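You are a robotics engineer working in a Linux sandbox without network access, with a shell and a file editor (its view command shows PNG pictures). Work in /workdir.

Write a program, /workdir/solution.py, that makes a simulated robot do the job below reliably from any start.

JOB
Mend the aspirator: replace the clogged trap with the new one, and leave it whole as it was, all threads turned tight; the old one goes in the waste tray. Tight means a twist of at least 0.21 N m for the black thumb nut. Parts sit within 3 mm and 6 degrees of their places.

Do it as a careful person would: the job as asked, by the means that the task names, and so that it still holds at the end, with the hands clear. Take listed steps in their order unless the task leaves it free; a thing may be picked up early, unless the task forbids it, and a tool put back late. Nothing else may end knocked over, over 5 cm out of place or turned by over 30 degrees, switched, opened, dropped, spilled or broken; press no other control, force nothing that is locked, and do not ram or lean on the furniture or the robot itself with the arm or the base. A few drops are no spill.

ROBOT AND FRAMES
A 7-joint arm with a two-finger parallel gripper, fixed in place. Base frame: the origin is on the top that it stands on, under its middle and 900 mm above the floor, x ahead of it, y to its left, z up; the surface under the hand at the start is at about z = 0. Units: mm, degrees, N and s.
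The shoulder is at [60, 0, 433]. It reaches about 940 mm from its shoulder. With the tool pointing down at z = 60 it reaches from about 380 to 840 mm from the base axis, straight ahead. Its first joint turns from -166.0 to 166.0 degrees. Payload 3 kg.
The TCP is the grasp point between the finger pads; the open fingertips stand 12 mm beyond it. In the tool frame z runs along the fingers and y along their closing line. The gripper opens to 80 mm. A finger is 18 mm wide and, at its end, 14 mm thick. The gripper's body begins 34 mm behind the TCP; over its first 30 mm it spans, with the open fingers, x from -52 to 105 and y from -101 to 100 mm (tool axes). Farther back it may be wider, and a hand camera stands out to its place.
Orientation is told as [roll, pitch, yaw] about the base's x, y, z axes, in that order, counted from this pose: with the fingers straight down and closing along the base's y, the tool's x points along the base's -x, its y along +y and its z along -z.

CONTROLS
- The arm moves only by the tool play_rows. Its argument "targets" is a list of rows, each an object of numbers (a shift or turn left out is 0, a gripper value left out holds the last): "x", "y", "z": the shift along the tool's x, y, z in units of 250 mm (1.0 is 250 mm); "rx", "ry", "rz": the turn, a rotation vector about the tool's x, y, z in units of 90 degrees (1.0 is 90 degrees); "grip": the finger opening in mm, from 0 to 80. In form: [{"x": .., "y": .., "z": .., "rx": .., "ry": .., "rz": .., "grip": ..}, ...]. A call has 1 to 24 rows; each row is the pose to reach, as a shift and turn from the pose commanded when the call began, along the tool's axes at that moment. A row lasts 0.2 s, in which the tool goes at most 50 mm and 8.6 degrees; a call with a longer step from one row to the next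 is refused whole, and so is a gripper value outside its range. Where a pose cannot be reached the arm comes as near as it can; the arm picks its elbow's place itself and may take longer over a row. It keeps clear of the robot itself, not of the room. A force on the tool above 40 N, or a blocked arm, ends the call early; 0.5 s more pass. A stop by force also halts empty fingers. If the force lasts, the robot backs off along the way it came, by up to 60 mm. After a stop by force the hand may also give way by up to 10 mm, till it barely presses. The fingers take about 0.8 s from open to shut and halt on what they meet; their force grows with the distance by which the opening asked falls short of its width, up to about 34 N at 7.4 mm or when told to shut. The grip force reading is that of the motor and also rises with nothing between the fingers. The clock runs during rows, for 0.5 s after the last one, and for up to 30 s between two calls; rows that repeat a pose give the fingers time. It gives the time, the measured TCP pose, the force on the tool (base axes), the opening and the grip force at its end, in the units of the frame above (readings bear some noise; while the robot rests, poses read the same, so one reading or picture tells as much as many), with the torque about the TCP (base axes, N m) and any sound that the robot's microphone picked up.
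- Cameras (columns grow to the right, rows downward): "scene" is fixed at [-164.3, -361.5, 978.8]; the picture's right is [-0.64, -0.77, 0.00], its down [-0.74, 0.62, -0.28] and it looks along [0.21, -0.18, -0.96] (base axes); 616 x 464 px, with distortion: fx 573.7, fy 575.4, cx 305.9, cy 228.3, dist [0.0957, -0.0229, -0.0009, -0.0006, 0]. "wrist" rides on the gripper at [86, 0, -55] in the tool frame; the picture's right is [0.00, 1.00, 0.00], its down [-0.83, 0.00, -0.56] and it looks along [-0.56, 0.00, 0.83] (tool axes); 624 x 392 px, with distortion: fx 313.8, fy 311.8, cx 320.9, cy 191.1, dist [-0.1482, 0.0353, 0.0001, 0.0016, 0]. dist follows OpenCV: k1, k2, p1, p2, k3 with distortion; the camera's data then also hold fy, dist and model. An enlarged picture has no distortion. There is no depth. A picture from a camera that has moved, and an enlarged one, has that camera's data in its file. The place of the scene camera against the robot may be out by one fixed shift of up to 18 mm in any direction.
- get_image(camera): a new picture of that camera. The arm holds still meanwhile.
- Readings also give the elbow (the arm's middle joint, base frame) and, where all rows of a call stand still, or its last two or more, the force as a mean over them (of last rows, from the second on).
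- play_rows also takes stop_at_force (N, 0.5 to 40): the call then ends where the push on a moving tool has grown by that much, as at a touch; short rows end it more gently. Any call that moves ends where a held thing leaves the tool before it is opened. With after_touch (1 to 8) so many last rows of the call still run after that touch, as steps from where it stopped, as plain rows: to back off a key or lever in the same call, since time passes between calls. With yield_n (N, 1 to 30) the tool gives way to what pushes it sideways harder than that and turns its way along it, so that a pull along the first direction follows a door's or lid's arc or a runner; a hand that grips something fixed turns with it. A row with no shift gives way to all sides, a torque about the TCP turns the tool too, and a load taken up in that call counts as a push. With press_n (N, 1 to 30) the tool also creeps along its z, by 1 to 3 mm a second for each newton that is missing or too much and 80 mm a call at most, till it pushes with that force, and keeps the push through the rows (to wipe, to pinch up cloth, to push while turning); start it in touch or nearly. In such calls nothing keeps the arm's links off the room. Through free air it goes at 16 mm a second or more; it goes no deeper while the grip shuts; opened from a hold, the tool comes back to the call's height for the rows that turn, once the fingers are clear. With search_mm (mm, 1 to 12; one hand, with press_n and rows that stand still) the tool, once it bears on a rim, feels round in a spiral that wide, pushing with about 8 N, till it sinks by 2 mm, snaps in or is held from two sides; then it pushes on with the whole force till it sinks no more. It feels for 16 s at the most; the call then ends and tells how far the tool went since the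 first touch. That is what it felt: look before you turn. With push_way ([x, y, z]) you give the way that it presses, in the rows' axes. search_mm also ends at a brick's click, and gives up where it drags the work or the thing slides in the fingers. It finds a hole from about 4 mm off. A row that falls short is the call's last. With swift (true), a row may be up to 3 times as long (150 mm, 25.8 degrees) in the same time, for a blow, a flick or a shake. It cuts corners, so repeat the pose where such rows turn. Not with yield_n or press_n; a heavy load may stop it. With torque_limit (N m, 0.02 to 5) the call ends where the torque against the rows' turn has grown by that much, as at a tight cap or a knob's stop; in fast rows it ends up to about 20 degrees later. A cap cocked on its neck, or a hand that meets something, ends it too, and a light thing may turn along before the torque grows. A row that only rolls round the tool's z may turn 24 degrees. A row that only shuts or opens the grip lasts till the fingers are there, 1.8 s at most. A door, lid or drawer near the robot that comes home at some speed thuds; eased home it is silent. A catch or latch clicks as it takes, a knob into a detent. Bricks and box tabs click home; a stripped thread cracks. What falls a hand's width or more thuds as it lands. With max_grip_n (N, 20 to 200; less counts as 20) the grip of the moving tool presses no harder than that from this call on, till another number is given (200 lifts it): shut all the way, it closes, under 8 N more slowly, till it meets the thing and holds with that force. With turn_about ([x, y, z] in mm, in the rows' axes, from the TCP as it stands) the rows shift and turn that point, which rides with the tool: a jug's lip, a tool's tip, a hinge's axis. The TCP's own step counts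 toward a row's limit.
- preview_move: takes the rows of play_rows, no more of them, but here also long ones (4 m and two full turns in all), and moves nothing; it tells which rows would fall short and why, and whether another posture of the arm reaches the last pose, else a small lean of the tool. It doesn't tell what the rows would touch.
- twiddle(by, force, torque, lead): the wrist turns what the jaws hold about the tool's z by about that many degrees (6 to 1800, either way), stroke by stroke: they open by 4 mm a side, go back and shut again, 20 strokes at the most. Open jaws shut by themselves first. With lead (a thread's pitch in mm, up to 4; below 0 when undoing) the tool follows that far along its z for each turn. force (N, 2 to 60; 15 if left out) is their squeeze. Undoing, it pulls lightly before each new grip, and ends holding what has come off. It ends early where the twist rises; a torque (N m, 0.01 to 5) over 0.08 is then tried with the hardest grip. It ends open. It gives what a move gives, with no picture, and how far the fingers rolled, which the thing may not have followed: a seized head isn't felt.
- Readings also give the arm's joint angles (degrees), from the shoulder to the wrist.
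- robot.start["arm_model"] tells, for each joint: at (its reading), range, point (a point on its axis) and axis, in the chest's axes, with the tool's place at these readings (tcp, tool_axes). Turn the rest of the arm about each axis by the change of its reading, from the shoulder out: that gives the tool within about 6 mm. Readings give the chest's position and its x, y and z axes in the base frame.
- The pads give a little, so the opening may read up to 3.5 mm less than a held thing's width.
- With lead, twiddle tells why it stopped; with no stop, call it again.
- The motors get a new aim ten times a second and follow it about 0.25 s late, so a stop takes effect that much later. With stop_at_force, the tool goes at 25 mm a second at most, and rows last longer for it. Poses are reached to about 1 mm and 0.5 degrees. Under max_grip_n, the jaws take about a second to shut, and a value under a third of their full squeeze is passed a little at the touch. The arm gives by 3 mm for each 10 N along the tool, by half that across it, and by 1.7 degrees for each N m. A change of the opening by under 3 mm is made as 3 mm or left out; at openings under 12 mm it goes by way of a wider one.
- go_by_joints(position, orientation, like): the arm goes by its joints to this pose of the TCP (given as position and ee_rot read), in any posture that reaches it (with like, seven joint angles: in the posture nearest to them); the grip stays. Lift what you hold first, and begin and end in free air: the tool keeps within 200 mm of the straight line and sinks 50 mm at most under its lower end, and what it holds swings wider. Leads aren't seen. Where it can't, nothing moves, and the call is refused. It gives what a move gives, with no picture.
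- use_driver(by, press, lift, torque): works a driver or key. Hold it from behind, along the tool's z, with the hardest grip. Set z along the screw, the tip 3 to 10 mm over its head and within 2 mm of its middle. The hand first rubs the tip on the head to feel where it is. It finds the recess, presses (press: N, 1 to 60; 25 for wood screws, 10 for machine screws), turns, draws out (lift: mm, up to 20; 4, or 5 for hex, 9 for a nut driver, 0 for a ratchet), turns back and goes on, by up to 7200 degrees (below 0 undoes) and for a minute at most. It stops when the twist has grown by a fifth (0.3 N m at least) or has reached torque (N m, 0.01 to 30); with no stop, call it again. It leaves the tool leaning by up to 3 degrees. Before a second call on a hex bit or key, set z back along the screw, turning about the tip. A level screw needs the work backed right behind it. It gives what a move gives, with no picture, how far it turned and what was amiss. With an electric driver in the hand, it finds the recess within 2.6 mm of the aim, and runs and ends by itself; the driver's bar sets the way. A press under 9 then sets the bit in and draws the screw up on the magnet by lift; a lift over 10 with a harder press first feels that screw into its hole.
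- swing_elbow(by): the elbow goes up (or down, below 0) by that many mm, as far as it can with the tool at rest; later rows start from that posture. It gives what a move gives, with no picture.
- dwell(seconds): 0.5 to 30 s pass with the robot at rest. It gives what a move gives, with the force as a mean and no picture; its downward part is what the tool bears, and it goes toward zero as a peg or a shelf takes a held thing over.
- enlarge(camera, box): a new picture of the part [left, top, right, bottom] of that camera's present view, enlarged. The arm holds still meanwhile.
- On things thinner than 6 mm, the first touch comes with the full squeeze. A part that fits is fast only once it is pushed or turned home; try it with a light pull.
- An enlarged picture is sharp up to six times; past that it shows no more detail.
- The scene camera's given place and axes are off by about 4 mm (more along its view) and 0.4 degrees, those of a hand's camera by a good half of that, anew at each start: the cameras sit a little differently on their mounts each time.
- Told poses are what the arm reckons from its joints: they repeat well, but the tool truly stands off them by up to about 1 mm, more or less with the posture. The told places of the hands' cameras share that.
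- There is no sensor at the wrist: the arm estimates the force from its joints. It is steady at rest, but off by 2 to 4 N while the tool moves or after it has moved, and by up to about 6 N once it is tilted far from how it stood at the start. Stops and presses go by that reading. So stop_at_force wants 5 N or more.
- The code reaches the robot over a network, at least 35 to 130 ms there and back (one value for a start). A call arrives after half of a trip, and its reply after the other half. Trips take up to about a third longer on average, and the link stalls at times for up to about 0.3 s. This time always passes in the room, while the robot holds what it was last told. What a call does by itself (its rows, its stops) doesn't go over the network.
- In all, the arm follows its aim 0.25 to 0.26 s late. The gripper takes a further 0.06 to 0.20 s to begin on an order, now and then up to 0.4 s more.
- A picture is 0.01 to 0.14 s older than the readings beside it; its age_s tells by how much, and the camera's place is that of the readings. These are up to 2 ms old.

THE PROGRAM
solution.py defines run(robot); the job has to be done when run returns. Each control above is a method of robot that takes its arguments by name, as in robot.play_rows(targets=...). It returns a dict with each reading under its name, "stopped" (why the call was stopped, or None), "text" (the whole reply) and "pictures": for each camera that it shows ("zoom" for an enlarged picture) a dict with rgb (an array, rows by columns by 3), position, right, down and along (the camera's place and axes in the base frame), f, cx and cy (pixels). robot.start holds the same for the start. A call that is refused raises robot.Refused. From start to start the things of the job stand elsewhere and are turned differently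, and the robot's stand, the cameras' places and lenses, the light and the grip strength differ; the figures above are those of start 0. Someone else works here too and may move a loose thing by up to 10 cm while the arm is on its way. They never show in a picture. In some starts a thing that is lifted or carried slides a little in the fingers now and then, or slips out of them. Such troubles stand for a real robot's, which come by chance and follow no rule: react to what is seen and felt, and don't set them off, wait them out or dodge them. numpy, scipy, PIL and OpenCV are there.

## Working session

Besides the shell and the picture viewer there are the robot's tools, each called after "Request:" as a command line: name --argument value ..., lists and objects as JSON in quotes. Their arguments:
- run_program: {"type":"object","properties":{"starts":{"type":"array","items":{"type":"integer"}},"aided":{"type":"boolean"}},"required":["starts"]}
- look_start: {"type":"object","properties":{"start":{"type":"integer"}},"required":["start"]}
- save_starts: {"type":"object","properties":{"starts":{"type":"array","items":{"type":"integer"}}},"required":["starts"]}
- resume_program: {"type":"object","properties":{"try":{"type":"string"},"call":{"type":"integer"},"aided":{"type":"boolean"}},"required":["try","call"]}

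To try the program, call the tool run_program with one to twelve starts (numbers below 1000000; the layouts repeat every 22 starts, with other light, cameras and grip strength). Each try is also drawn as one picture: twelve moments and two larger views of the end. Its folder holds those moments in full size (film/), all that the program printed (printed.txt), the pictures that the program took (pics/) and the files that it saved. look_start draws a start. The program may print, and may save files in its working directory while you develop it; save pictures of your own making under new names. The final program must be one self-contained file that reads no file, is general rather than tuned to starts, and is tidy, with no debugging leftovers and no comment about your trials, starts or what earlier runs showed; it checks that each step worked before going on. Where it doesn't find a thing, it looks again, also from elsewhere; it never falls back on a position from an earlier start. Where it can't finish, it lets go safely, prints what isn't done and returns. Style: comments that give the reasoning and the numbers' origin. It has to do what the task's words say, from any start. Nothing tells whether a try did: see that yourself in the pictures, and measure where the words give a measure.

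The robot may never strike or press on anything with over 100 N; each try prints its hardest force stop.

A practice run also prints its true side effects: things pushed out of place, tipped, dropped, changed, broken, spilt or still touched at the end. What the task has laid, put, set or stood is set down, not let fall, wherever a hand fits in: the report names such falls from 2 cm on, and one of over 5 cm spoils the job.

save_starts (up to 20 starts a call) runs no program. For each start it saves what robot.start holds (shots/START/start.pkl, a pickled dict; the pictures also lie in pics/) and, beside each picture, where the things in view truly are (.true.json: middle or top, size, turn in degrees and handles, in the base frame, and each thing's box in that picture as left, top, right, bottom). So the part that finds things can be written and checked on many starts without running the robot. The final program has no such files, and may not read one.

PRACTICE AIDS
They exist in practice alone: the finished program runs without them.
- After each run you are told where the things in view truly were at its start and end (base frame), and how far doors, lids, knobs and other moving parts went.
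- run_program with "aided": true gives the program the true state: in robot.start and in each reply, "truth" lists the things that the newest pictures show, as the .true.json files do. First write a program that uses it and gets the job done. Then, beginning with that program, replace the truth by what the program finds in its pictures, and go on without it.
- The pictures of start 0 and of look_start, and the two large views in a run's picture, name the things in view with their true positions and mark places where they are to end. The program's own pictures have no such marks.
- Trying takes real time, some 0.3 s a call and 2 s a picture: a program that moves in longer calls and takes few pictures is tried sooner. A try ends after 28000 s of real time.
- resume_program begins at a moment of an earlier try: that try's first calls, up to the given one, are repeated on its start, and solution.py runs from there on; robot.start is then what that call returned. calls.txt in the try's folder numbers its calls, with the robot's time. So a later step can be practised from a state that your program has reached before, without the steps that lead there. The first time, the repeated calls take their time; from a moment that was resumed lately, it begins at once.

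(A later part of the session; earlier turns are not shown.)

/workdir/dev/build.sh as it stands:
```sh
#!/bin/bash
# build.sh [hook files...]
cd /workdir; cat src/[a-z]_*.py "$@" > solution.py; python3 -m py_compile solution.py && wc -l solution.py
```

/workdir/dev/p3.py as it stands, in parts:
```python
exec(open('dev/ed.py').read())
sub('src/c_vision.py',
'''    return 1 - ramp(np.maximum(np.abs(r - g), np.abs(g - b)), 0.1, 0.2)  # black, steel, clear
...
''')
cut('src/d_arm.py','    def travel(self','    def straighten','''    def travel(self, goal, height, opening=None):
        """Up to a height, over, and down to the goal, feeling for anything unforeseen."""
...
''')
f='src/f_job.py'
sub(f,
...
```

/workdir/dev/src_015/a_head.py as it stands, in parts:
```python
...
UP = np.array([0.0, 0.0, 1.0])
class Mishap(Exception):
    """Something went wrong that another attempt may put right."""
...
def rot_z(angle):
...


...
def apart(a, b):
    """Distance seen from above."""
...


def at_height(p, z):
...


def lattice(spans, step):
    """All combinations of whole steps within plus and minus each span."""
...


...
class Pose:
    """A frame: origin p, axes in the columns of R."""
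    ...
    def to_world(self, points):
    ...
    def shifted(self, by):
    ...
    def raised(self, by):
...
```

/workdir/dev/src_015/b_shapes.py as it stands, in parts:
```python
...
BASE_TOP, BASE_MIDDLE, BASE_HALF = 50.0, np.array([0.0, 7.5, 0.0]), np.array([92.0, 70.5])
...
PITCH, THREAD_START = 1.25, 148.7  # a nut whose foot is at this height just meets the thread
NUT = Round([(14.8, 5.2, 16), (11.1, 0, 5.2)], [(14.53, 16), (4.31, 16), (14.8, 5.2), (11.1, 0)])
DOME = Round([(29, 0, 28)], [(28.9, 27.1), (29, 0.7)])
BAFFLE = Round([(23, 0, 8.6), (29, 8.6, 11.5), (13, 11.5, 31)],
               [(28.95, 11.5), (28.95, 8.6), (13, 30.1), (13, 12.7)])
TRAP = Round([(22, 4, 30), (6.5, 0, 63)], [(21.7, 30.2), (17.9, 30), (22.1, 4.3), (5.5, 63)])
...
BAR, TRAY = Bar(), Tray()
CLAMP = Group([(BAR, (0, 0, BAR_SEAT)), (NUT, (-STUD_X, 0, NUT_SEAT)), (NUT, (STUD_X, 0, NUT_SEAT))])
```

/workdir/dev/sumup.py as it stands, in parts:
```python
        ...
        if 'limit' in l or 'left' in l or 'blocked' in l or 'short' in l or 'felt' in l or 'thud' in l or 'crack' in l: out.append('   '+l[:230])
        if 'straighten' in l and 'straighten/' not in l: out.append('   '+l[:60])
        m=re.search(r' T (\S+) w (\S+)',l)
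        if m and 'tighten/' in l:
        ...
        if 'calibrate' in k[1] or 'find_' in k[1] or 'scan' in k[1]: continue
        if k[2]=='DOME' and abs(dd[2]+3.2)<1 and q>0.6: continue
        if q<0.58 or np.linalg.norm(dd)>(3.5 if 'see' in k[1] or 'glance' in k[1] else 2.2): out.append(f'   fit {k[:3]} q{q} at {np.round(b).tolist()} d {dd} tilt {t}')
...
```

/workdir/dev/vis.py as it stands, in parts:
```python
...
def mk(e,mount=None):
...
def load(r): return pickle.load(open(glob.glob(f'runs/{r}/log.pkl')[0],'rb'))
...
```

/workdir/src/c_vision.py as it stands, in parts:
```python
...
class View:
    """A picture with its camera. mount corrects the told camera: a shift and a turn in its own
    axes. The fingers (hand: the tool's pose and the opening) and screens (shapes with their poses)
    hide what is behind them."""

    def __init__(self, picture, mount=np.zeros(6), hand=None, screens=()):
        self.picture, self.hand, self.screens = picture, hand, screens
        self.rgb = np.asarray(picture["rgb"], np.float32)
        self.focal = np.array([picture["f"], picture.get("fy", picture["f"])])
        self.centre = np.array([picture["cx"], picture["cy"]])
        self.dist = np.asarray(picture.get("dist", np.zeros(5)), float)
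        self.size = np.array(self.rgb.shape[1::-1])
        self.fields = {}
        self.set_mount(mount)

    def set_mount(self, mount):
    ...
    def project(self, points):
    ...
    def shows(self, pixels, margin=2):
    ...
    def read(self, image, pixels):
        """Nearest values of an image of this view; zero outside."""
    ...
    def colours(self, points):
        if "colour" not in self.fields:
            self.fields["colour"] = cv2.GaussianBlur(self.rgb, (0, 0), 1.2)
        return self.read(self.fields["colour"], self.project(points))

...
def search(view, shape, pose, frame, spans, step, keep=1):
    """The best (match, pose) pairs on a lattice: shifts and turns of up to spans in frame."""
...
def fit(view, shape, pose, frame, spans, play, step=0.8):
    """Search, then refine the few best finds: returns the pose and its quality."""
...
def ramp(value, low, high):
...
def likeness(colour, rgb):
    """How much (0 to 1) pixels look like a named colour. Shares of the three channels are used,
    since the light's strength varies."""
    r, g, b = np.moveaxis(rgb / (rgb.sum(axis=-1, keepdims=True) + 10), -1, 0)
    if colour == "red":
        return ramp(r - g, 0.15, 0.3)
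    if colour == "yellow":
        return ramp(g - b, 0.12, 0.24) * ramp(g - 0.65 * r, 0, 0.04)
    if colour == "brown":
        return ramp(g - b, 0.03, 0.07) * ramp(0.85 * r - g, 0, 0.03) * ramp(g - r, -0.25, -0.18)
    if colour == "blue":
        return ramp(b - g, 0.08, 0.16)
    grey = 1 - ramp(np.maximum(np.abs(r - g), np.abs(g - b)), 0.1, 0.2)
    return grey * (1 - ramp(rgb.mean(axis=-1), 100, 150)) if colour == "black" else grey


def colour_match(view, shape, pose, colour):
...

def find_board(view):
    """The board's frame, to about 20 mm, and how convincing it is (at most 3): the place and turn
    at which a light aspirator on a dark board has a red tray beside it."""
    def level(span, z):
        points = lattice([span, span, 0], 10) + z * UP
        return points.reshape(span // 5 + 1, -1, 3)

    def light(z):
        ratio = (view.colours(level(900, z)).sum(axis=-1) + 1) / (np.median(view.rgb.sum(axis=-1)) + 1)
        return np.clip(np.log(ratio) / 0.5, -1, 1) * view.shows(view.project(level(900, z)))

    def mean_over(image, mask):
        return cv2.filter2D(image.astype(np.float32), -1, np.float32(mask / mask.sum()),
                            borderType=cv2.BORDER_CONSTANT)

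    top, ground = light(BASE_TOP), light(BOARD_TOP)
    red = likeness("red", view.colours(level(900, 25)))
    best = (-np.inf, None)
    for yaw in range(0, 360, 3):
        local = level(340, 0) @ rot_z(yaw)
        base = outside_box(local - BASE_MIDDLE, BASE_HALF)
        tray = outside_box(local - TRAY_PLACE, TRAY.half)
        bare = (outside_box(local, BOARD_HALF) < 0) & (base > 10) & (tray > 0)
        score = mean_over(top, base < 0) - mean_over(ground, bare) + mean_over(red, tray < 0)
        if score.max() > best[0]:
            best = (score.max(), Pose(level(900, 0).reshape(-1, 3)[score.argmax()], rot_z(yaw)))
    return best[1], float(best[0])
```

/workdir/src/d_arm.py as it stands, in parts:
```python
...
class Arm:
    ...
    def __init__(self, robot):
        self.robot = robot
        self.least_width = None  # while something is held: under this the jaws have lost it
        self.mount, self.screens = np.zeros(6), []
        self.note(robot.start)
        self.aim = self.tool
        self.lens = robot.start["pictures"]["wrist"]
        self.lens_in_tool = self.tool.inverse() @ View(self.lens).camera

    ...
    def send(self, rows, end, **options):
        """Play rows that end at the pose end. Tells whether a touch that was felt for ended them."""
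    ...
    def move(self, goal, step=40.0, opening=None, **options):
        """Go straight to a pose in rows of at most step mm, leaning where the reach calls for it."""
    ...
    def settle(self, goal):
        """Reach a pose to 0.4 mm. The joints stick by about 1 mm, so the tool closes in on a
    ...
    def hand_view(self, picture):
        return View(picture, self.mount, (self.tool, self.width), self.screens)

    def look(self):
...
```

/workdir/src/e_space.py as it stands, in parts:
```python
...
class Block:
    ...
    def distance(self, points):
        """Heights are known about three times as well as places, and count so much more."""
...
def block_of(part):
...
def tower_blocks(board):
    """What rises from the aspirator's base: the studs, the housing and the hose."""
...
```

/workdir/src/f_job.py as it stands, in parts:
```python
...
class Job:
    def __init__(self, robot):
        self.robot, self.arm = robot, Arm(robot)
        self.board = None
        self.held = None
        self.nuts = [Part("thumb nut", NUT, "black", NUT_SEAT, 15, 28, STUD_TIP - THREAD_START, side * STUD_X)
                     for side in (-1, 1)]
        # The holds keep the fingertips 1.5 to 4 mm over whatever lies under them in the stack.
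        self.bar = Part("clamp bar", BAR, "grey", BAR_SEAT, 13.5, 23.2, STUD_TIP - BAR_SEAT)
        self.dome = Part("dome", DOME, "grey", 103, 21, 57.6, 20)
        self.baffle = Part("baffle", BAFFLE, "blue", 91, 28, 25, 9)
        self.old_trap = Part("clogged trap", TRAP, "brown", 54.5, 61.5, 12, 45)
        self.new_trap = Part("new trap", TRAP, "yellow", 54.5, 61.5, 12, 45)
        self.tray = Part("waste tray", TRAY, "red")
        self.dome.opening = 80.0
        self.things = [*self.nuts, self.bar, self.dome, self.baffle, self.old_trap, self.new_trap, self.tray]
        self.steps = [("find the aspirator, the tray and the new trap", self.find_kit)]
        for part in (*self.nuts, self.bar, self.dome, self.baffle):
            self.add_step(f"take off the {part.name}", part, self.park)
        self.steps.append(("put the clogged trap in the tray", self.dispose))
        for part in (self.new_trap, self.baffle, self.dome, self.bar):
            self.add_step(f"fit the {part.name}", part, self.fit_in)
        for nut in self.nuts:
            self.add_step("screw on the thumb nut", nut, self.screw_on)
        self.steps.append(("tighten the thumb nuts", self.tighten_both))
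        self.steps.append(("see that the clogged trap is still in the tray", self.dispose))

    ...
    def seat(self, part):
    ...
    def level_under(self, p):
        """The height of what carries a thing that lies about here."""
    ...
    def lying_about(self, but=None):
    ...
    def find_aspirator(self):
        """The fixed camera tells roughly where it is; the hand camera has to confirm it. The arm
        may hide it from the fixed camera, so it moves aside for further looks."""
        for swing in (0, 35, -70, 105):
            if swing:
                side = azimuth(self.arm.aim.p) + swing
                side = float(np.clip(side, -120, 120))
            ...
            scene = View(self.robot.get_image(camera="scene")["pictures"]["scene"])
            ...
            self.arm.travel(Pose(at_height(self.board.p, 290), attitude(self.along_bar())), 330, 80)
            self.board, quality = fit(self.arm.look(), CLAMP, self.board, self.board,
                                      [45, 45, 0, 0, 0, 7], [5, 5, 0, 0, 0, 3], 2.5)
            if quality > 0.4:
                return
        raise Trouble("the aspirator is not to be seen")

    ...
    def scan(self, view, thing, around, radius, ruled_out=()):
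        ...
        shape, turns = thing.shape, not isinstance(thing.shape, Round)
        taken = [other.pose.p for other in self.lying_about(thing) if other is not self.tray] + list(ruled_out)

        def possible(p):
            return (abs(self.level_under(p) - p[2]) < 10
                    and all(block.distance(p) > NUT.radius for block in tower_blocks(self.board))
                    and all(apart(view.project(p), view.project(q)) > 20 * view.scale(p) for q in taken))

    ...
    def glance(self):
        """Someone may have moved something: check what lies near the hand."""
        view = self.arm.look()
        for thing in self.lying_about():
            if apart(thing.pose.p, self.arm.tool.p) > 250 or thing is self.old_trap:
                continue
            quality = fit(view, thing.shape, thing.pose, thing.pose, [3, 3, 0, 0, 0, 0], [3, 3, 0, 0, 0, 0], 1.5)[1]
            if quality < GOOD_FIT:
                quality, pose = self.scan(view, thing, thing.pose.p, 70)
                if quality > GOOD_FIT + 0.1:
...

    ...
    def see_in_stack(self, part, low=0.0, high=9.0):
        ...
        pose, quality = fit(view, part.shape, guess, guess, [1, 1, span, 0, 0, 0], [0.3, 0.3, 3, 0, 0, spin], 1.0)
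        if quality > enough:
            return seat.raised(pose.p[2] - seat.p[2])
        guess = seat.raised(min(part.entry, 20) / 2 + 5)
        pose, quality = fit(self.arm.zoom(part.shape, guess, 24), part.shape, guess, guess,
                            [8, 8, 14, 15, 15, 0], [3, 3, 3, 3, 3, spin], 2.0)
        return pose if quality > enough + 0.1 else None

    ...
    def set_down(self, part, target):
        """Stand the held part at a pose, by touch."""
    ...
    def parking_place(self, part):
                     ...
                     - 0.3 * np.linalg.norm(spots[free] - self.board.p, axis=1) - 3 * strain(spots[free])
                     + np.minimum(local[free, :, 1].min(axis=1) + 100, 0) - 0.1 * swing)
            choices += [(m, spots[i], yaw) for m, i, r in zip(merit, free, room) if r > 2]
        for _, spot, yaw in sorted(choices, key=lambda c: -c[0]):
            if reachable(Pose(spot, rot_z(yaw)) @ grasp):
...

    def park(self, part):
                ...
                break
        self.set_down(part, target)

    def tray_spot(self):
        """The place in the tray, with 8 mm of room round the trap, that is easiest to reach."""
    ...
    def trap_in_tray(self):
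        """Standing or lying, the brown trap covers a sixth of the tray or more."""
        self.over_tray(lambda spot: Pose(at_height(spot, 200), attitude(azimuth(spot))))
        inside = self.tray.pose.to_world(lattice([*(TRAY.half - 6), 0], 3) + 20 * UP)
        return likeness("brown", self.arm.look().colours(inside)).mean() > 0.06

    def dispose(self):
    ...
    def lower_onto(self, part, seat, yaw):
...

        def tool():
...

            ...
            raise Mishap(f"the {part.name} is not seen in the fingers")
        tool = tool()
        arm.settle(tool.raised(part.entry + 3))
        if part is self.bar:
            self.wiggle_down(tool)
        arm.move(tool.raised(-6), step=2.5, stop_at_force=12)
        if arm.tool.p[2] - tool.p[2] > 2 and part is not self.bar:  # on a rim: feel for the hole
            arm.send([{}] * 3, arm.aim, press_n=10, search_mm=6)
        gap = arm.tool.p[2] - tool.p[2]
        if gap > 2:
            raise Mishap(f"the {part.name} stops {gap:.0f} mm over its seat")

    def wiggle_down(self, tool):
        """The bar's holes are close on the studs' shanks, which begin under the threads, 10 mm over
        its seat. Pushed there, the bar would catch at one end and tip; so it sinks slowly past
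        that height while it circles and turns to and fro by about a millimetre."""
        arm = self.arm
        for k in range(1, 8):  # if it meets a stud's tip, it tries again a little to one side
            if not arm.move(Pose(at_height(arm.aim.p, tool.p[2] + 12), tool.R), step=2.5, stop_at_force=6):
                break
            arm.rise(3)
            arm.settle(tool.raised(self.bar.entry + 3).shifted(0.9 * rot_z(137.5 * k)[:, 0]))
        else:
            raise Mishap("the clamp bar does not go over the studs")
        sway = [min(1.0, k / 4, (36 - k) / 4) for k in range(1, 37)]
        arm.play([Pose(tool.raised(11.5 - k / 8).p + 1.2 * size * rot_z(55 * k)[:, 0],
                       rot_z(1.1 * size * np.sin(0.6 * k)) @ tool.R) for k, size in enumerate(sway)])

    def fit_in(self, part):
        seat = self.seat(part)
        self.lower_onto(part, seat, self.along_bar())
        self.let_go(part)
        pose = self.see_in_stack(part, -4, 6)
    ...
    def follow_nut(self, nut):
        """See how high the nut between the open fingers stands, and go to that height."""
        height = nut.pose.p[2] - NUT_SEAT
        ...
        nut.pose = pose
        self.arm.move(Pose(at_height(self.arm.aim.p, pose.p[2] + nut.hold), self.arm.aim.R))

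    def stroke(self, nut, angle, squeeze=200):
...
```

View /workdir/dev/t.png

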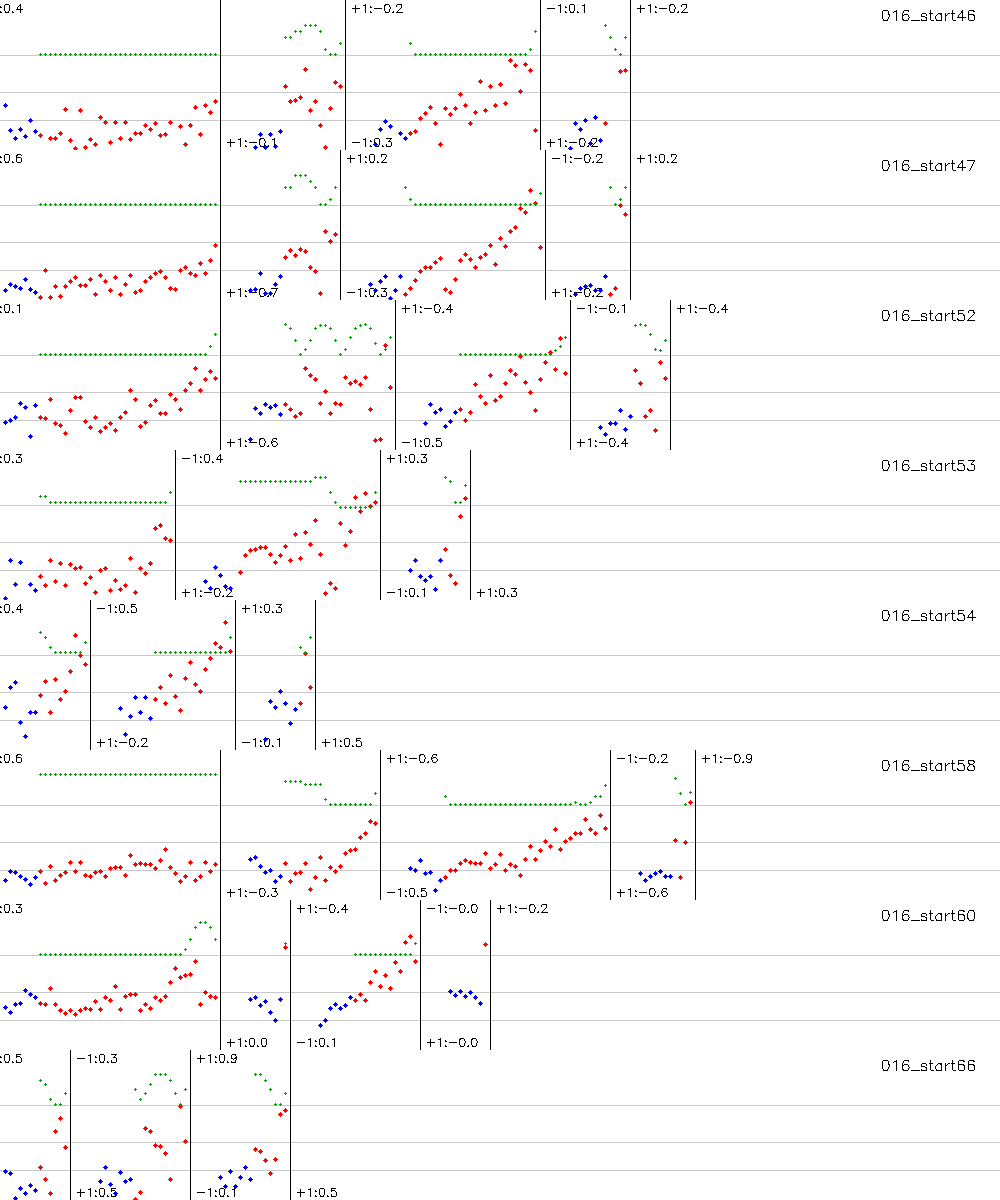

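```bash
cd /workdir; cat > dev/tr.py <<'E'
exec(open('dev/vis.py').read())
for d in sorted(glob.glob('runs/01[456]_start*')):
    L=load(d[5:]); out=[]
    seen=set()
    for i,e in enumerate(L):
        f=[f for f in e['fits'] if f[0]=='TRAY' and f[3]>0.5]
        if not f: continue
        kind='full' if 'trap_in_tray' in e['tag'] else 'empty' if 'find_kit' in e['tag'] else None
        if kind is None or kind in seen: continue
        seen.add(kind)
        f=max(f,key=lambda f:f[3]); tray=Pose(f[1],f[2]); v=mk(e)
        inside=tray.to_world(lattice([*(TRAY.half-8),0],3)+TRAY.height*UP)
        c=v.colours(inside); ok=v.shows(v.project(inside))
        best=max([(s,p) for s,p in search(v,TRAP,tray.raised(4),tray,[30,45,0,0,0,0],3.0)],key=lambda f:f[0])[1]
        p,q=fit(v,TRAP,best,best,[3,3,0,0,0,0],[3,3,0,0,0,0],1.5)
        out.append(f"{kind} nonred {1-likeness('red',c[ok]).mean():.3f} hard {(likeness('red',c[ok])<0.5).mean():.3f} brown {likeness('brown',c[ok]).mean():.3f} q {q:.2f} col {colour_match(v,TRAP,p,'brown'):.2f}")
    print(d[5:],' | '.join(out))
E
python3 dev/tr.py
```

```text
014_start22 empty nonred 0.000 hard 0.000 brown 0.000 q 0.26 col 0.00
014_start23 empty nonred 0.000 hard 0.000 brown 0.000 q 0.27 col 0.00
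014_start24 empty nonred 0.034 hard 0.002 brown 0.000 q 0.23 col 0.00
014_start25 empty nonred 0.000 hard 0.000 brown 0.000 q 0.24 col 0.00
014_start26 empty nonred 0.006 hard 0.001 brown 0.000 q 0.23 col 0.00
014_start27 empty nonred 0.046 hard 0.000 brown 0.000 q 0.24 col 0.00
014_start28 empty nonred 0.000 hard 0.000 brown 0.000 q 0.27 col 0.00
014_start29 empty nonred 0.001 hard 0.000 brown 0.000 q 0.26 col 0.00
014_start30 empty nonred 0.000 hard 0.000 brown 0.000 q 0.27 col 0.00
014_start31 empty nonred 0.003 hard 0.000 brown 0.000 q 0.26 col 0.00
014_start32 empty nonred 0.015 hard 0.000 brown 0.000 q 0.29 col 0.00
014_start33 empty nonred 0.000 hard 0.000 brown 0.000 q 0.28 col 0.00
015_start34 empty nonred 0.003 hard 0.000 brown 0.000 q 0.23 col 0.00 | full nonred 0.170 hard 0.166 brown 0.117 q 0.92 col 0.61
015_start35 empty nonred 0.014 hard 0.000 brown 0.000 q 0.27 col 0.00 | full nonred 0.173 hard 0.172 brown 0.132 q 0.88 col 0.59
015_start36 empty nonred 0.000 hard 0.000 brown 0.000 q 0.28 col 0.00 | full nonred 0.201 hard 0.179 brown 0.115 q 0.89 col 0.62
015_start37 empty nonred 0.001 hard 0.000 brown 0.000 q 0.27 col 0.00 | full nonred 0.174 hard 0.166 brown 0.130 q 0.87 col 0.70
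015_start38 empty nonred 0.016 hard 0.001 brown 0.000 q 0.27 col 0.00
015_start39 empty nonred 0.000 hard 0.000 brown 0.000 q 0.26 col 0.00 | full nonred 0.230 hard 0.216 brown 0.112 q 0.81 col 0.61
015_start40 empty nonred 0.002 hard 0.000 brown 0.000 q 0.30 col 0.00 | full nonred 0.267 hard 0.200 brown 0.083 q 0.84 col 0.50
015_start41 empty nonred 0.003 hard 0.000 brown 0.000 q 0.26 col 0.00 | full nonred 0.197 hard 0.191 brown 0.051 q 0.81 col 0.23
015_start42 empty nonred 0.000 hard 0.000 brown 0.000 q 0.26 col 0.00 | full nonred 0.184 hard 0.179 brown 0.135 q 0.80 col 0.59
015_start43 empty nonred 0.000 hard 0.000 brown 0.000 q 0.25 col 0.00 | full nonred 0.184 hard 0.179 brown 0.114 q 0.86 col 0.56
015_start44 empty nonred 0.002 hard 0.000 brown 0.000 q 0.25 col 0.00 | full nonred 0.200 hard 0.179 brown 0.113 q 0.87 col 0.61
015_start45 empty nonred 0.000 hard 0.000 brown 0.000 q 0.26 col 0.00 | full nonred 0.185 hard 0.182 brown 0.119 q 0.88 col 0.56
016_start46 empty nonred 0.000 hard 0.000 brown 0.000 q 0.26 col 0.00 | full nonred 0.179 hard 0.175 brown 0.132 q 0.85 col 0.63
016_start47 empty nonred 0.000 hard 0.000 brown 0.000 q 0.26 col 0.00 | full nonred 0.192 hard 0.188 brown 0.112 q 0.82 col 0.51
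016_start48 empty nonred 0.000 hard 0.000 brown 0.000 q 0.27 col 0.00
016_start49 empty nonred 0.044 hard 0.001 brown 0.000 q 0.25 col 0.00 | full nonred 0.210 hard 0.201 brown 0.025 q 0.82 col 0.09
016_start50 empty nonred 0.000 hard 0.000 brown 0.000 q 0.28 col 0.00 | full nonred 0.184 hard 0.175 brown 0.124 q 0.86 col 0.64
016_start51 empty nonred 0.000 hard 0.000 brown 0.000 q 0.23 col 0.00 | full nonred 0.191 hard 0.180 brown 0.098 q 0.85 col 0.52
016_start52 empty nonred 0.010 hard 0.000 brown 0.000 q 0.29 col 0.00 | full nonred 0.189 hard 0.180 brown 0.087 q 0.87 col 0.45
016_start53 empty nonred 0.011 hard 0.000 brown 0.000 q 0.26 col 0.00 | full nonred 0.180 hard 0.173 brown 0.128 q 0.86 col 0.57
016_start54 empty nonred 0.001 hard 0.000 brown 0.000 q 0.28 col 0.00 | full nonred 0.168 hard 0.168 brown 0.132 q 0.88 col 0.72
016_start58 empty nonred 0.004 hard 0.000 brown 0.000 q 0.27 col 0.00 | full nonred 0.181 hard 0.172 brown 0.101 q 0.87 col 0.55
016_start60 empty nonred 0.000 hard 0.000 brown 0.000 q 0.28 col 0.00 | full nonred 0.165 hard 0.163 brown 0.139 q 0.89 col 0.77
016_start66 empty nonred 0.000 hard 0.000 brown 0.000 q 0.28 col 0.00 | full nonred 0.206 hard 0.178 brown 0.118 q 0.83 col 0.64
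```

```bash
cd /workdir; cat > dev/col.py <<'E'
exec(open('dev/vis.py').read())
R={}
for d in sorted(glob.glob('runs/01[456]_start*')):
    L=load(d[5:]); out={}
    e=L[0]; v=mk(e); b=Pose(*L[20]['board'])
    pts=b.to_world(BASE_MIDDLE+lattice([*(BASE_HALF-15),0],5)+BASE_TOP*UP)
    c=v.colours(pts); c=c[(c.max(1)<250)&(c.min(1)>60)]; white=np.median(c/c.mean(1,keepdims=True),axis=0)
    for i,e in enumerate(L):
        for f in e['fits']:
            if f[3]<0.6 or f[0] in('CLAMP',): continue
            if f[0]=='TRAY' and 'trap_in_tray' in e['tag'] and 'OLD' not in out:
                v=mk(e); tray=Pose(f[1],f[2])
                best=search(v,TRAP,tray.raised(4),tray,[30,45,0,0,0,0],3.0)[0][1]
                out['OLD']=v.colours(best.to_world(TRAP.body))
            if f[1][2]>10 or not('glance' in e['tag'] or 'scan' in e['tag'] or 'locate/see' in e['tag']) or f[0] in out: continue
            v=mk(e); P=Pose(f[1],f[2]).to_world(globals()[f[0]].body)
            if v.shows(v.project(P)).all(): out[f[0]]=v.colours(P)
    R[d]=(white,out)
pickle.dump(R,open('dev/col.pkl','wb'))
E
python3 dev/col.py; cat > dev/col2.py <<'E'
exec(open('dev/vis.py').read())
R=pickle.load(open('dev/col.pkl','rb'))
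N=dict(OLD='brown',TRAP='yellow',BAFFLE='blue',NUT='black',DOME='grey',BAR='grey',TRAY='red')
print('white',np.min([w for w,_ in R.values()],0),np.max([w for w,_ in R.values()],0))
for k,n in N.items():
    for wb in (0,1):
        v=np.array([likeness(n,o[k]/(w if wb else 1)).mean() for w,o in R.values() if k in o])
        print(k,'wb' if wb else '  ',len(v),np.sort(v)[:4],np.median(v).round(2))
for a,n in (('OLD','yellow'),('TRAP','brown')):
    for wb in (0,1): print(a,n,wb,np.sort([likeness(n,o[a]/(w if wb else 1)).mean() for w,o in R.values() if a in o])[-4:])
E
python3 dev/col2.py
```

```text
white [0.89 0.98 0.92] [1.09 1.01 1.11]
OLD    22 [0.05 0.21 0.44 0.5 ] 0.61
OLD wb 22 [0.5  0.52 0.52 0.52] 0.58
TRAP    36 [0.83 0.86 0.87 0.93] 0.99
TRAP wb 36 [0.88 0.89 0.95 0.96] 1.0
BAFFLE    21 [0.96 0.97 0.98 0.99] 1.0
BAFFLE wb 21 [0.97 0.98 0.99 1.  ] 1.0
NUT    35 [1. 1. 1. 1.] 1.0
NUT wb 35 [1. 1. 1. 1.] 1.0
DOME    28 [1. 1. 1. 1.] 1.0
DOME wb 28 [1. 1. 1. 1.] 1.0
BAR    28 [1. 1. 1. 1.] 1.0
BAR wb 28 [1. 1. 1. 1.] 1.0
TRAY    36 [0.96 0.96 0.97 0.99] 1.0
TRAY wb 36 [0.97 0.97 0.97 0.98] 1.0
OLD yellow 0 [0.01 0.01 0.02 0.03]
OLD yellow 1 [0.   0.   0.01 0.01]
TRAP brown 0 [0.84 0.88 0.96 1.  ]
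TRAP brown 1 [0.51 0.53 0.55 0.56]
```

```bash
cd /workdir; cat dev/ed.py; cp -r src dev/src_016; cat > dev/p4.py <<'E'
def sub(f,a,b):
    s=open('src/'+f).read(); assert s.count(a)==1,(f,a,s.count(a)); open('src/'+f,'w').write(s.replace(a,b))
V,A,J='c_vision.py','d_arm.py','f_job.py'
# white balance
sub(V,'''    axes. The fingers (hand: the tool's pose and the opening) and screens (shapes with their poses)
    hide what is behind them."""

    def __init__(self, picture, mount=np.zeros(6), hand=None, screens=()):
        self.picture, self.hand, self.screens = picture, hand, screens
''','''    axes. The fingers (hand: the tool's pose and the opening) and screens (shapes with their poses)
    hide what is behind them. cast is the colour that white takes on."""

    def __init__(self, picture, mount=np.zeros(6), hand=None, screens=(), cast=1.0):
        self.picture, self.hand, self.screens, self.cast = picture, hand, screens, cast
''')
sub(V,'''cv2.GaussianBlur(self.rgb, (0, 0), 1.2)''','''cv2.GaussianBlur(self.rgb, (0, 0), 1.2) / self.cast''')
sub(V,'''        return ramp(g - b, 0.03, 0.07) * ramp(0.85 * r - g, 0, 0.03) * ramp(g - r, -0.25, -0.18)
''','''        warm = ramp(g - b, 0.03, 0.07) * ramp(0.85 * r - g, 0, 0.03) * ramp(g - r, -0.25, -0.18)
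        return warm * (1 - likeness("yellow", rgb))
''')
sub(A,'''        self.mount, self.screens = np.zeros(6), []
''','''        self.mount, self.screens, self.cast = np.zeros(6), [], 1.0
''')
sub(A,'''(self.tool, self.width), self.screens)''','''(self.tool, self.width), self.screens, self.cast)''')
sub(J,'''            self.board, quality = fit(self.arm.look(), CLAMP, self.board, self.board,
                                      [45, 45, 0, 0, 0, 7], [5, 5, 0, 0, 0, 3], 2.5)
            if quality > 0.4:
                return
''','''            view = self.arm.look()
            self.board, quality = fit(view, CLAMP, self.board, self.board,
                                      [45, 45, 0, 0, 0, 7], [5, 5, 0, 0, 0, 3], 2.5)
            if quality > 0.4:
                self.arm.cast *= colour_cast(view, self.board)
                return
''')
sub(V,'''def find_board(view):''','''def colour_cast(view, board):
    """The tint of the aspirator's white base, from pixels that are neither dark nor burnt out."""
    rgb = view.colours(board.to_world(BASE_MIDDLE + lattice([*(BASE_HALF - 15), 0], 5) + BASE_TOP * UP))
    rgb = rgb[(rgb.min(axis=1) > 60) & (rgb.max(axis=1) < 250)]
    return np.median(rgb / rgb.mean(axis=1, keepdims=True), axis=0) if len(rgb) > 50 else 1.0


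def find_board(view):''')
# search
sub(J,'''        taken = [other.pose.p for other in self.lying_about(thing) if other is not self.tray] + list(ruled_out)

        def possible(p):
            return (abs(self.level_under(p) - p[2]) < 10
                    and all(block.distance(p) > NUT.radius for block in tower_blocks(self.board))
''','''        others = [other for other in self.lying_about(thing) if other is not self.tray]
        blocks = tower_blocks(self.board) + [block_of(other) for other in others]
        taken = [other.pose.p for other in others] + list(ruled_out)

        def possible(p):
            """Not in the air, not inside something else, and not something else seen at another depth."""
            return (abs(self.level_under(p) - p[2]) < 10
                    and all(block.distance(p) > shape.half.min() - 3 for block in blocks)
''')
sub(J,'''        """Standing or lying, the brown trap covers a sixth of the tray or more."""''','''        """Standing or lying, the trap hides a sixth of the red tray or more."""''')
sub(J,'''        inside = self.tray.pose.to_world(lattice([*(TRAY.half - 6), 0], 3) + 20 * UP)
        return likeness("brown", self.arm.look().colours(inside)).mean() > 0.06
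''','''        inside = self.tray.pose.to_world(lattice([*(TRAY.half - 8), 0], 3) + TRAY.height * UP)
        return np.mean(likeness("red", self.arm.look().colours(inside)) < 0.5) > 0.06
''')
# parking
sub(J,'''        self.held = None
        self.nuts''','''        self.held = None
        self.shunned = []  # places where the held part could not be set down
        self.nuts''')
sub(J,'''                     + np.minimum(local[free, :, 1].min(axis=1) + 100, 0) - 0.1 * swing)
''','''                     + np.minimum(local[free, :, 1].min(axis=1) + 100, 0) - 0.1 * swing
                     - sum(200 * (np.linalg.norm(spots[free] - p, axis=1) < 70) for p in self.shunned))
''')
sub(J,'''                break
        self.set_down(part, target)
''','''                break
        self.shunned.append(target.p)
        self.set_down(part, target)
        self.shunned.clear()
''')
# entering
s=open('src/'+J).read()
a=s.index('        tool = tool()\n'); b=s.index('        sway = [min')
s=s[:a]+'''        tool = tool()
        if part is self.bar:
            self.wiggle_down(tool)
            arm.move(tool.raised(-6), step=2.5, stop_at_force=12)
        elif not self.enter(part, tool, -6, 12):
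            arm.send([{}] * 3, arm.aim, press_n=10, search_mm=6)
            arm.aim = arm.tool
        gap = arm.tool.p[2] - tool.p[2]
        if gap > 2:
            raise Mishap(f"the {part.name} stops {gap:.0f} mm over its seat")

    def enter(self, part, tool, height, force):
        """Lower the part to a height over its seat, or into it. Where it meets a rim or a stud's tip
        it is lifted and tried again to one side, on a spiral with the half millimetre of play that
        a nut has. Feeling round under pressure comes last: it may drag the aspirator along."""
        for k in range(10):
            trial = tool.shifted(0.5 * np.sqrt(k) * rot_z(137.5 * k)[:, 0])
            self.arm.settle(trial.raised(part.entry + 3))
            self.arm.move(trial.raised(height), step=2.5, stop_at_force=force)
            if self.arm.tool.p[2] - tool.p[2] < max(height, 0) + 2:
                return True
        return False

    def wiggle_down(self, tool):
        """The bar's holes are close on the studs' shanks, which begin under the threads, 10 mm over
        its seat. Pushed there, the bar would catch at one end and tip; so it sinks slowly past
        that height while it circles and turns to and fro by about a millimetre."""
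        arm = self.arm
        if not self.enter(self.bar, tool, 12, 6):
            raise Mishap("the clamp bar does not go over the studs")
'''+s[b:]
open('src/'+J,'w').write(s)
sub(J,'''        if quality > enough:
            return seat.raised(pose.p[2] - seat.p[2])
''','''        if quality > enough:
            if part in self.nuts and pose.p[2] < THREAD_START and 1.2 < apart(pose.p, seat.p) < 4:
                self.board = self.board.shifted(at_height(pose.p - seat.p, 0))  # the aspirator has slid
            return self.seat(part).raised(pose.p[2] - seat.p[2])
''')
sub(J,'''        """See how high the nut between the open fingers stands, and go to that height."""''','''        """See where the nut between the open fingers stands, and go there. Fingers that ride 3 mm
        too low would catch the bar."""''')
sub(J,'''        self.arm.move(Pose(at_height(self.arm.aim.p, pose.p[2] + nut.hold), self.arm.aim.R))
''','''        tool = Pose(pose.p + nut.hold * UP, self.arm.aim.R)
        self.arm.move(tool)
        if np.linalg.norm(self.arm.tool.p - tool.p) > 1.8:
            self.arm.settle(tool)
''')
E
python3 dev/p4.py; python3 dev/col2.py | grep -E "OLD|brown"; dev/build.sh dev/hook.py
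```

```text
def sub(f,*pairs):
    s=open(f).read()
    for a,b in zip(pairs[::2],pairs[1::2]):
        assert s.count(a)==1,(f,a,s.count(a))
        s=s.replace(a,b)
    open(f,'w').write(s)
def cut(f,a,b,new):
    s=open(f).read(); assert s.count(a)==1,(a,s.count(a)); i=s.index(a); j=s.index(b,i+1) if b else len(s)
    open(f,'w').write(s[:i]+new+s[j:])
OLD    22 [0.05 0.21 0.44 0.5 ] 0.6
OLD wb 22 [0.5  0.52 0.52 0.52] 0.58
OLD yellow 0 [0.01 0.01 0.02 0.03]
OLD yellow 1 [0.   0.   0.01 0.01]
TRAP brown 0 [0.07 0.08 0.12 0.13]
TRAP brown 1 [0.03 0.04 0.05 0.11]
1459 solution.py
```

```bash
cd /workdir; python3 - <<'E'
exec(open('dev/ed.py').read())
sub('src/f_job.py','''        others = [other for other in self.lying_about(thing) if other is not self.tray]
''','''        others = [other for other in self.lying_about(thing) if self.tray not in (thing, other)]
''')
E
cat > dev/gap.py <<'E'
import re,glob,sys,numpy as np,collections
G=collections.defaultdict(list); ent=dict(TRAP=45,BAFFLE=9,DOME=20,NUT=4.6,BAR=22.3); seat=dict(TRAP=54.5,BAFFLE=91,DOME=103,NUT=148.7,BAR=131)
for d in sorted(sum([glob.glob(f'runs/{r}_start*') for r in sys.argv[1:]],[])):
    L=open(d+'/trace.txt').read().split('\n')
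    for i,l in enumerate(L):
        if re.search(r'lower_onto/(enter/)?move ',l):
            P=lambda s:np.array(eval(re.search(r'\[.*?\]',s)[0]))
            k=max(j for j in range(i) if 'measure_hold' in L[j]); n=L[k].split()[1]
            F=[x for x in L[k-3:k+1] if x.startswith('  fit '+n+' ')]; f=F[0]
            for x in F[1:]:
                if float(x.split()[5])>float(f.split()[5])+0.1: f=x
            name=f.split()[3]; hz=eval(f.split('hand')[1])[2]
            G[name].append(round(P(l)[2]-hz-seat[name],1))
for k,v in G.items(): print(k,sorted(float(x) for x in v))
E
python3 dev/gap.py 014 016; cat dev/x2.py
```

```text
TRAP [-1.6, -1.3, -1.2, -0.7, -0.7, -0.6, -0.6, -0.6, -0.5, -0.5, -0.4, -0.4, -0.4, -0.4, -0.2, -0.2, -0.0, 0.1, 0.4, 0.5, 0.5, 3.9, 4.2, 4.2, 4.3, 4.4, 4.4, 4.5, 4.6, 4.7, 4.8, 4.9, 5.0, 5.0, 5.1, 5.2, 5.2, 5.4, 5.6, 5.6, 5.7, 6.1]
BAFFLE [-0.8, -0.3, -0.2, -0.2, -0.1, -0.0, -0.0, 0.1, 0.1, 0.2, 0.2, 0.3, 0.3, 0.4, 0.4, 0.4, 0.4, 0.5, 0.5, 0.9, 1.0, 1.3]
DOME [-0.8, -0.7, -0.6, -0.5, -0.4, -0.4, -0.4, -0.2, -0.2, -0.2, -0.2, -0.1, -0.1, -0.1, 0.0, 0.0, 0.1, 0.2, 0.2, 0.2, 0.2, 0.3, 0.4, 0.5, 0.5, 0.5, 0.6, 0.6, 0.6, 0.8, 0.8, 0.8]
BAR [-1.2, -1.2, -1.0, -0.3, -0.2, -0.0, 0.1, 0.2, 0.2, 0.2, 0.2, 0.3, 0.3, 0.5, 0.5, 0.6, 0.7, 0.7, 0.8, 1.2]
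NUT [-1.0, -0.7, -0.6, -0.6, -0.5, -0.5, -0.5, -0.5, -0.5, -0.4, -0.4, -0.3, -0.3, -0.3, -0.3, -0.3, -0.2, -0.2, -0.2, -0.2, -0.1, -0.1, -0.1, -0.1, 0.0, -0.0, -0.0, 0.1, 0.1, 0.2, 0.3, 0.3, 0.3, 0.4, 0.5, 0.8, 0.8, 1.4, 3.3, 3.3, 3.9, 4.9]

# ---- practice only: drop the held part now and then, to try the recovery
_rng=np.random.default_rng(int(_tm.time()*1e6)%2**31); _move=Arm.move; _drops={}; _plan={}
_PD=0.4
def _mv(self,goal,*a,**k):
    j=_J[0]; part=j.held
    if part is None or self.least_width is None or apart(goal.p,self.aim.p)>3 or abs(goal.p[2]-self.aim.p[2])<6: return _move(self,goal,*a,**k)
    key=(len(j.steps),'up' if goal.p[2]>self.aim.p[2] else 'down')
    if key not in _plan: _plan[key]=_rng.uniform(5,28) if _rng.random()<_PD/2 else None
    h=_plan[key]
    if h is None: return _move(self,goal,*a,**k)
    foot=(self.aim@part.in_hand).p; over=apart(foot,j.seat(part).p)<15
    base=(THREAD_START if part in j.nuts else part.place[2]) if over else j.level_under(foot)
    z=self.aim.p[2]+base+h-foot[2]
    if not min(self.aim.p[2],goal.p[2])<z<max(self.aim.p[2],goal.p[2]): return _move(self,goal,*a,**k)
    _plan[key]=None
    if _move(self,Pose(at_height(self.aim.p,z),self.aim.R),*a,**k): return True
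    print('DROP',part.name,key[1],'stack' if over else 'ground','%.0f'%h); _t('DROP',part.name,key[1],over,h)
    self.robot.play_rows(targets=[{'grip':min(self.width+6,80)}]); self.robot.play_rows(targets=[{'grip':0.0}])
    r=self.robot.get_image(camera='wrist')
    _t('TRUTH',[t for t in r.get('truth',[]) if part.name in str(t)])
    return _move(self,goal,*a,**k)
Arm.move=_mv
```

```bash
cd /workdir; dev/build.sh dev/hook.py; python3 - <<'E'
exec(open('dev/ed.py').read())
sub('dev/sumup.py',"""        if k[2]=='DOME' and""","""        if 'locate/see_in_stack' in k[1]: dd=[dd[0],dd[1],round(dd[2]+4.5,1)]
        if 'glance' in k[1]: continue
        if k[2]=='DOME' and -5.2<dd[2]<0 and q>0.6: continue
        if k[2]=='DOME' and""","""        if 'straighten' in l and 'straighten/' not in l: out.append('   '+l[:60])
""","""        f=re.search(r' F (\\[.*?\\])',l)
        if f and np.hypot(*eval(f[1])[:2])>9.5: out.append('   '+l[:130])
        if 'enter/settle/move' in l and 'enter/move' in L[i-1] or 'follow_nut/settle ' in l or ' screw_on/lower_onto [' in l: out.append('   '+L[i-1][:100])
""")
E
```

```text
1459 solution.py
```

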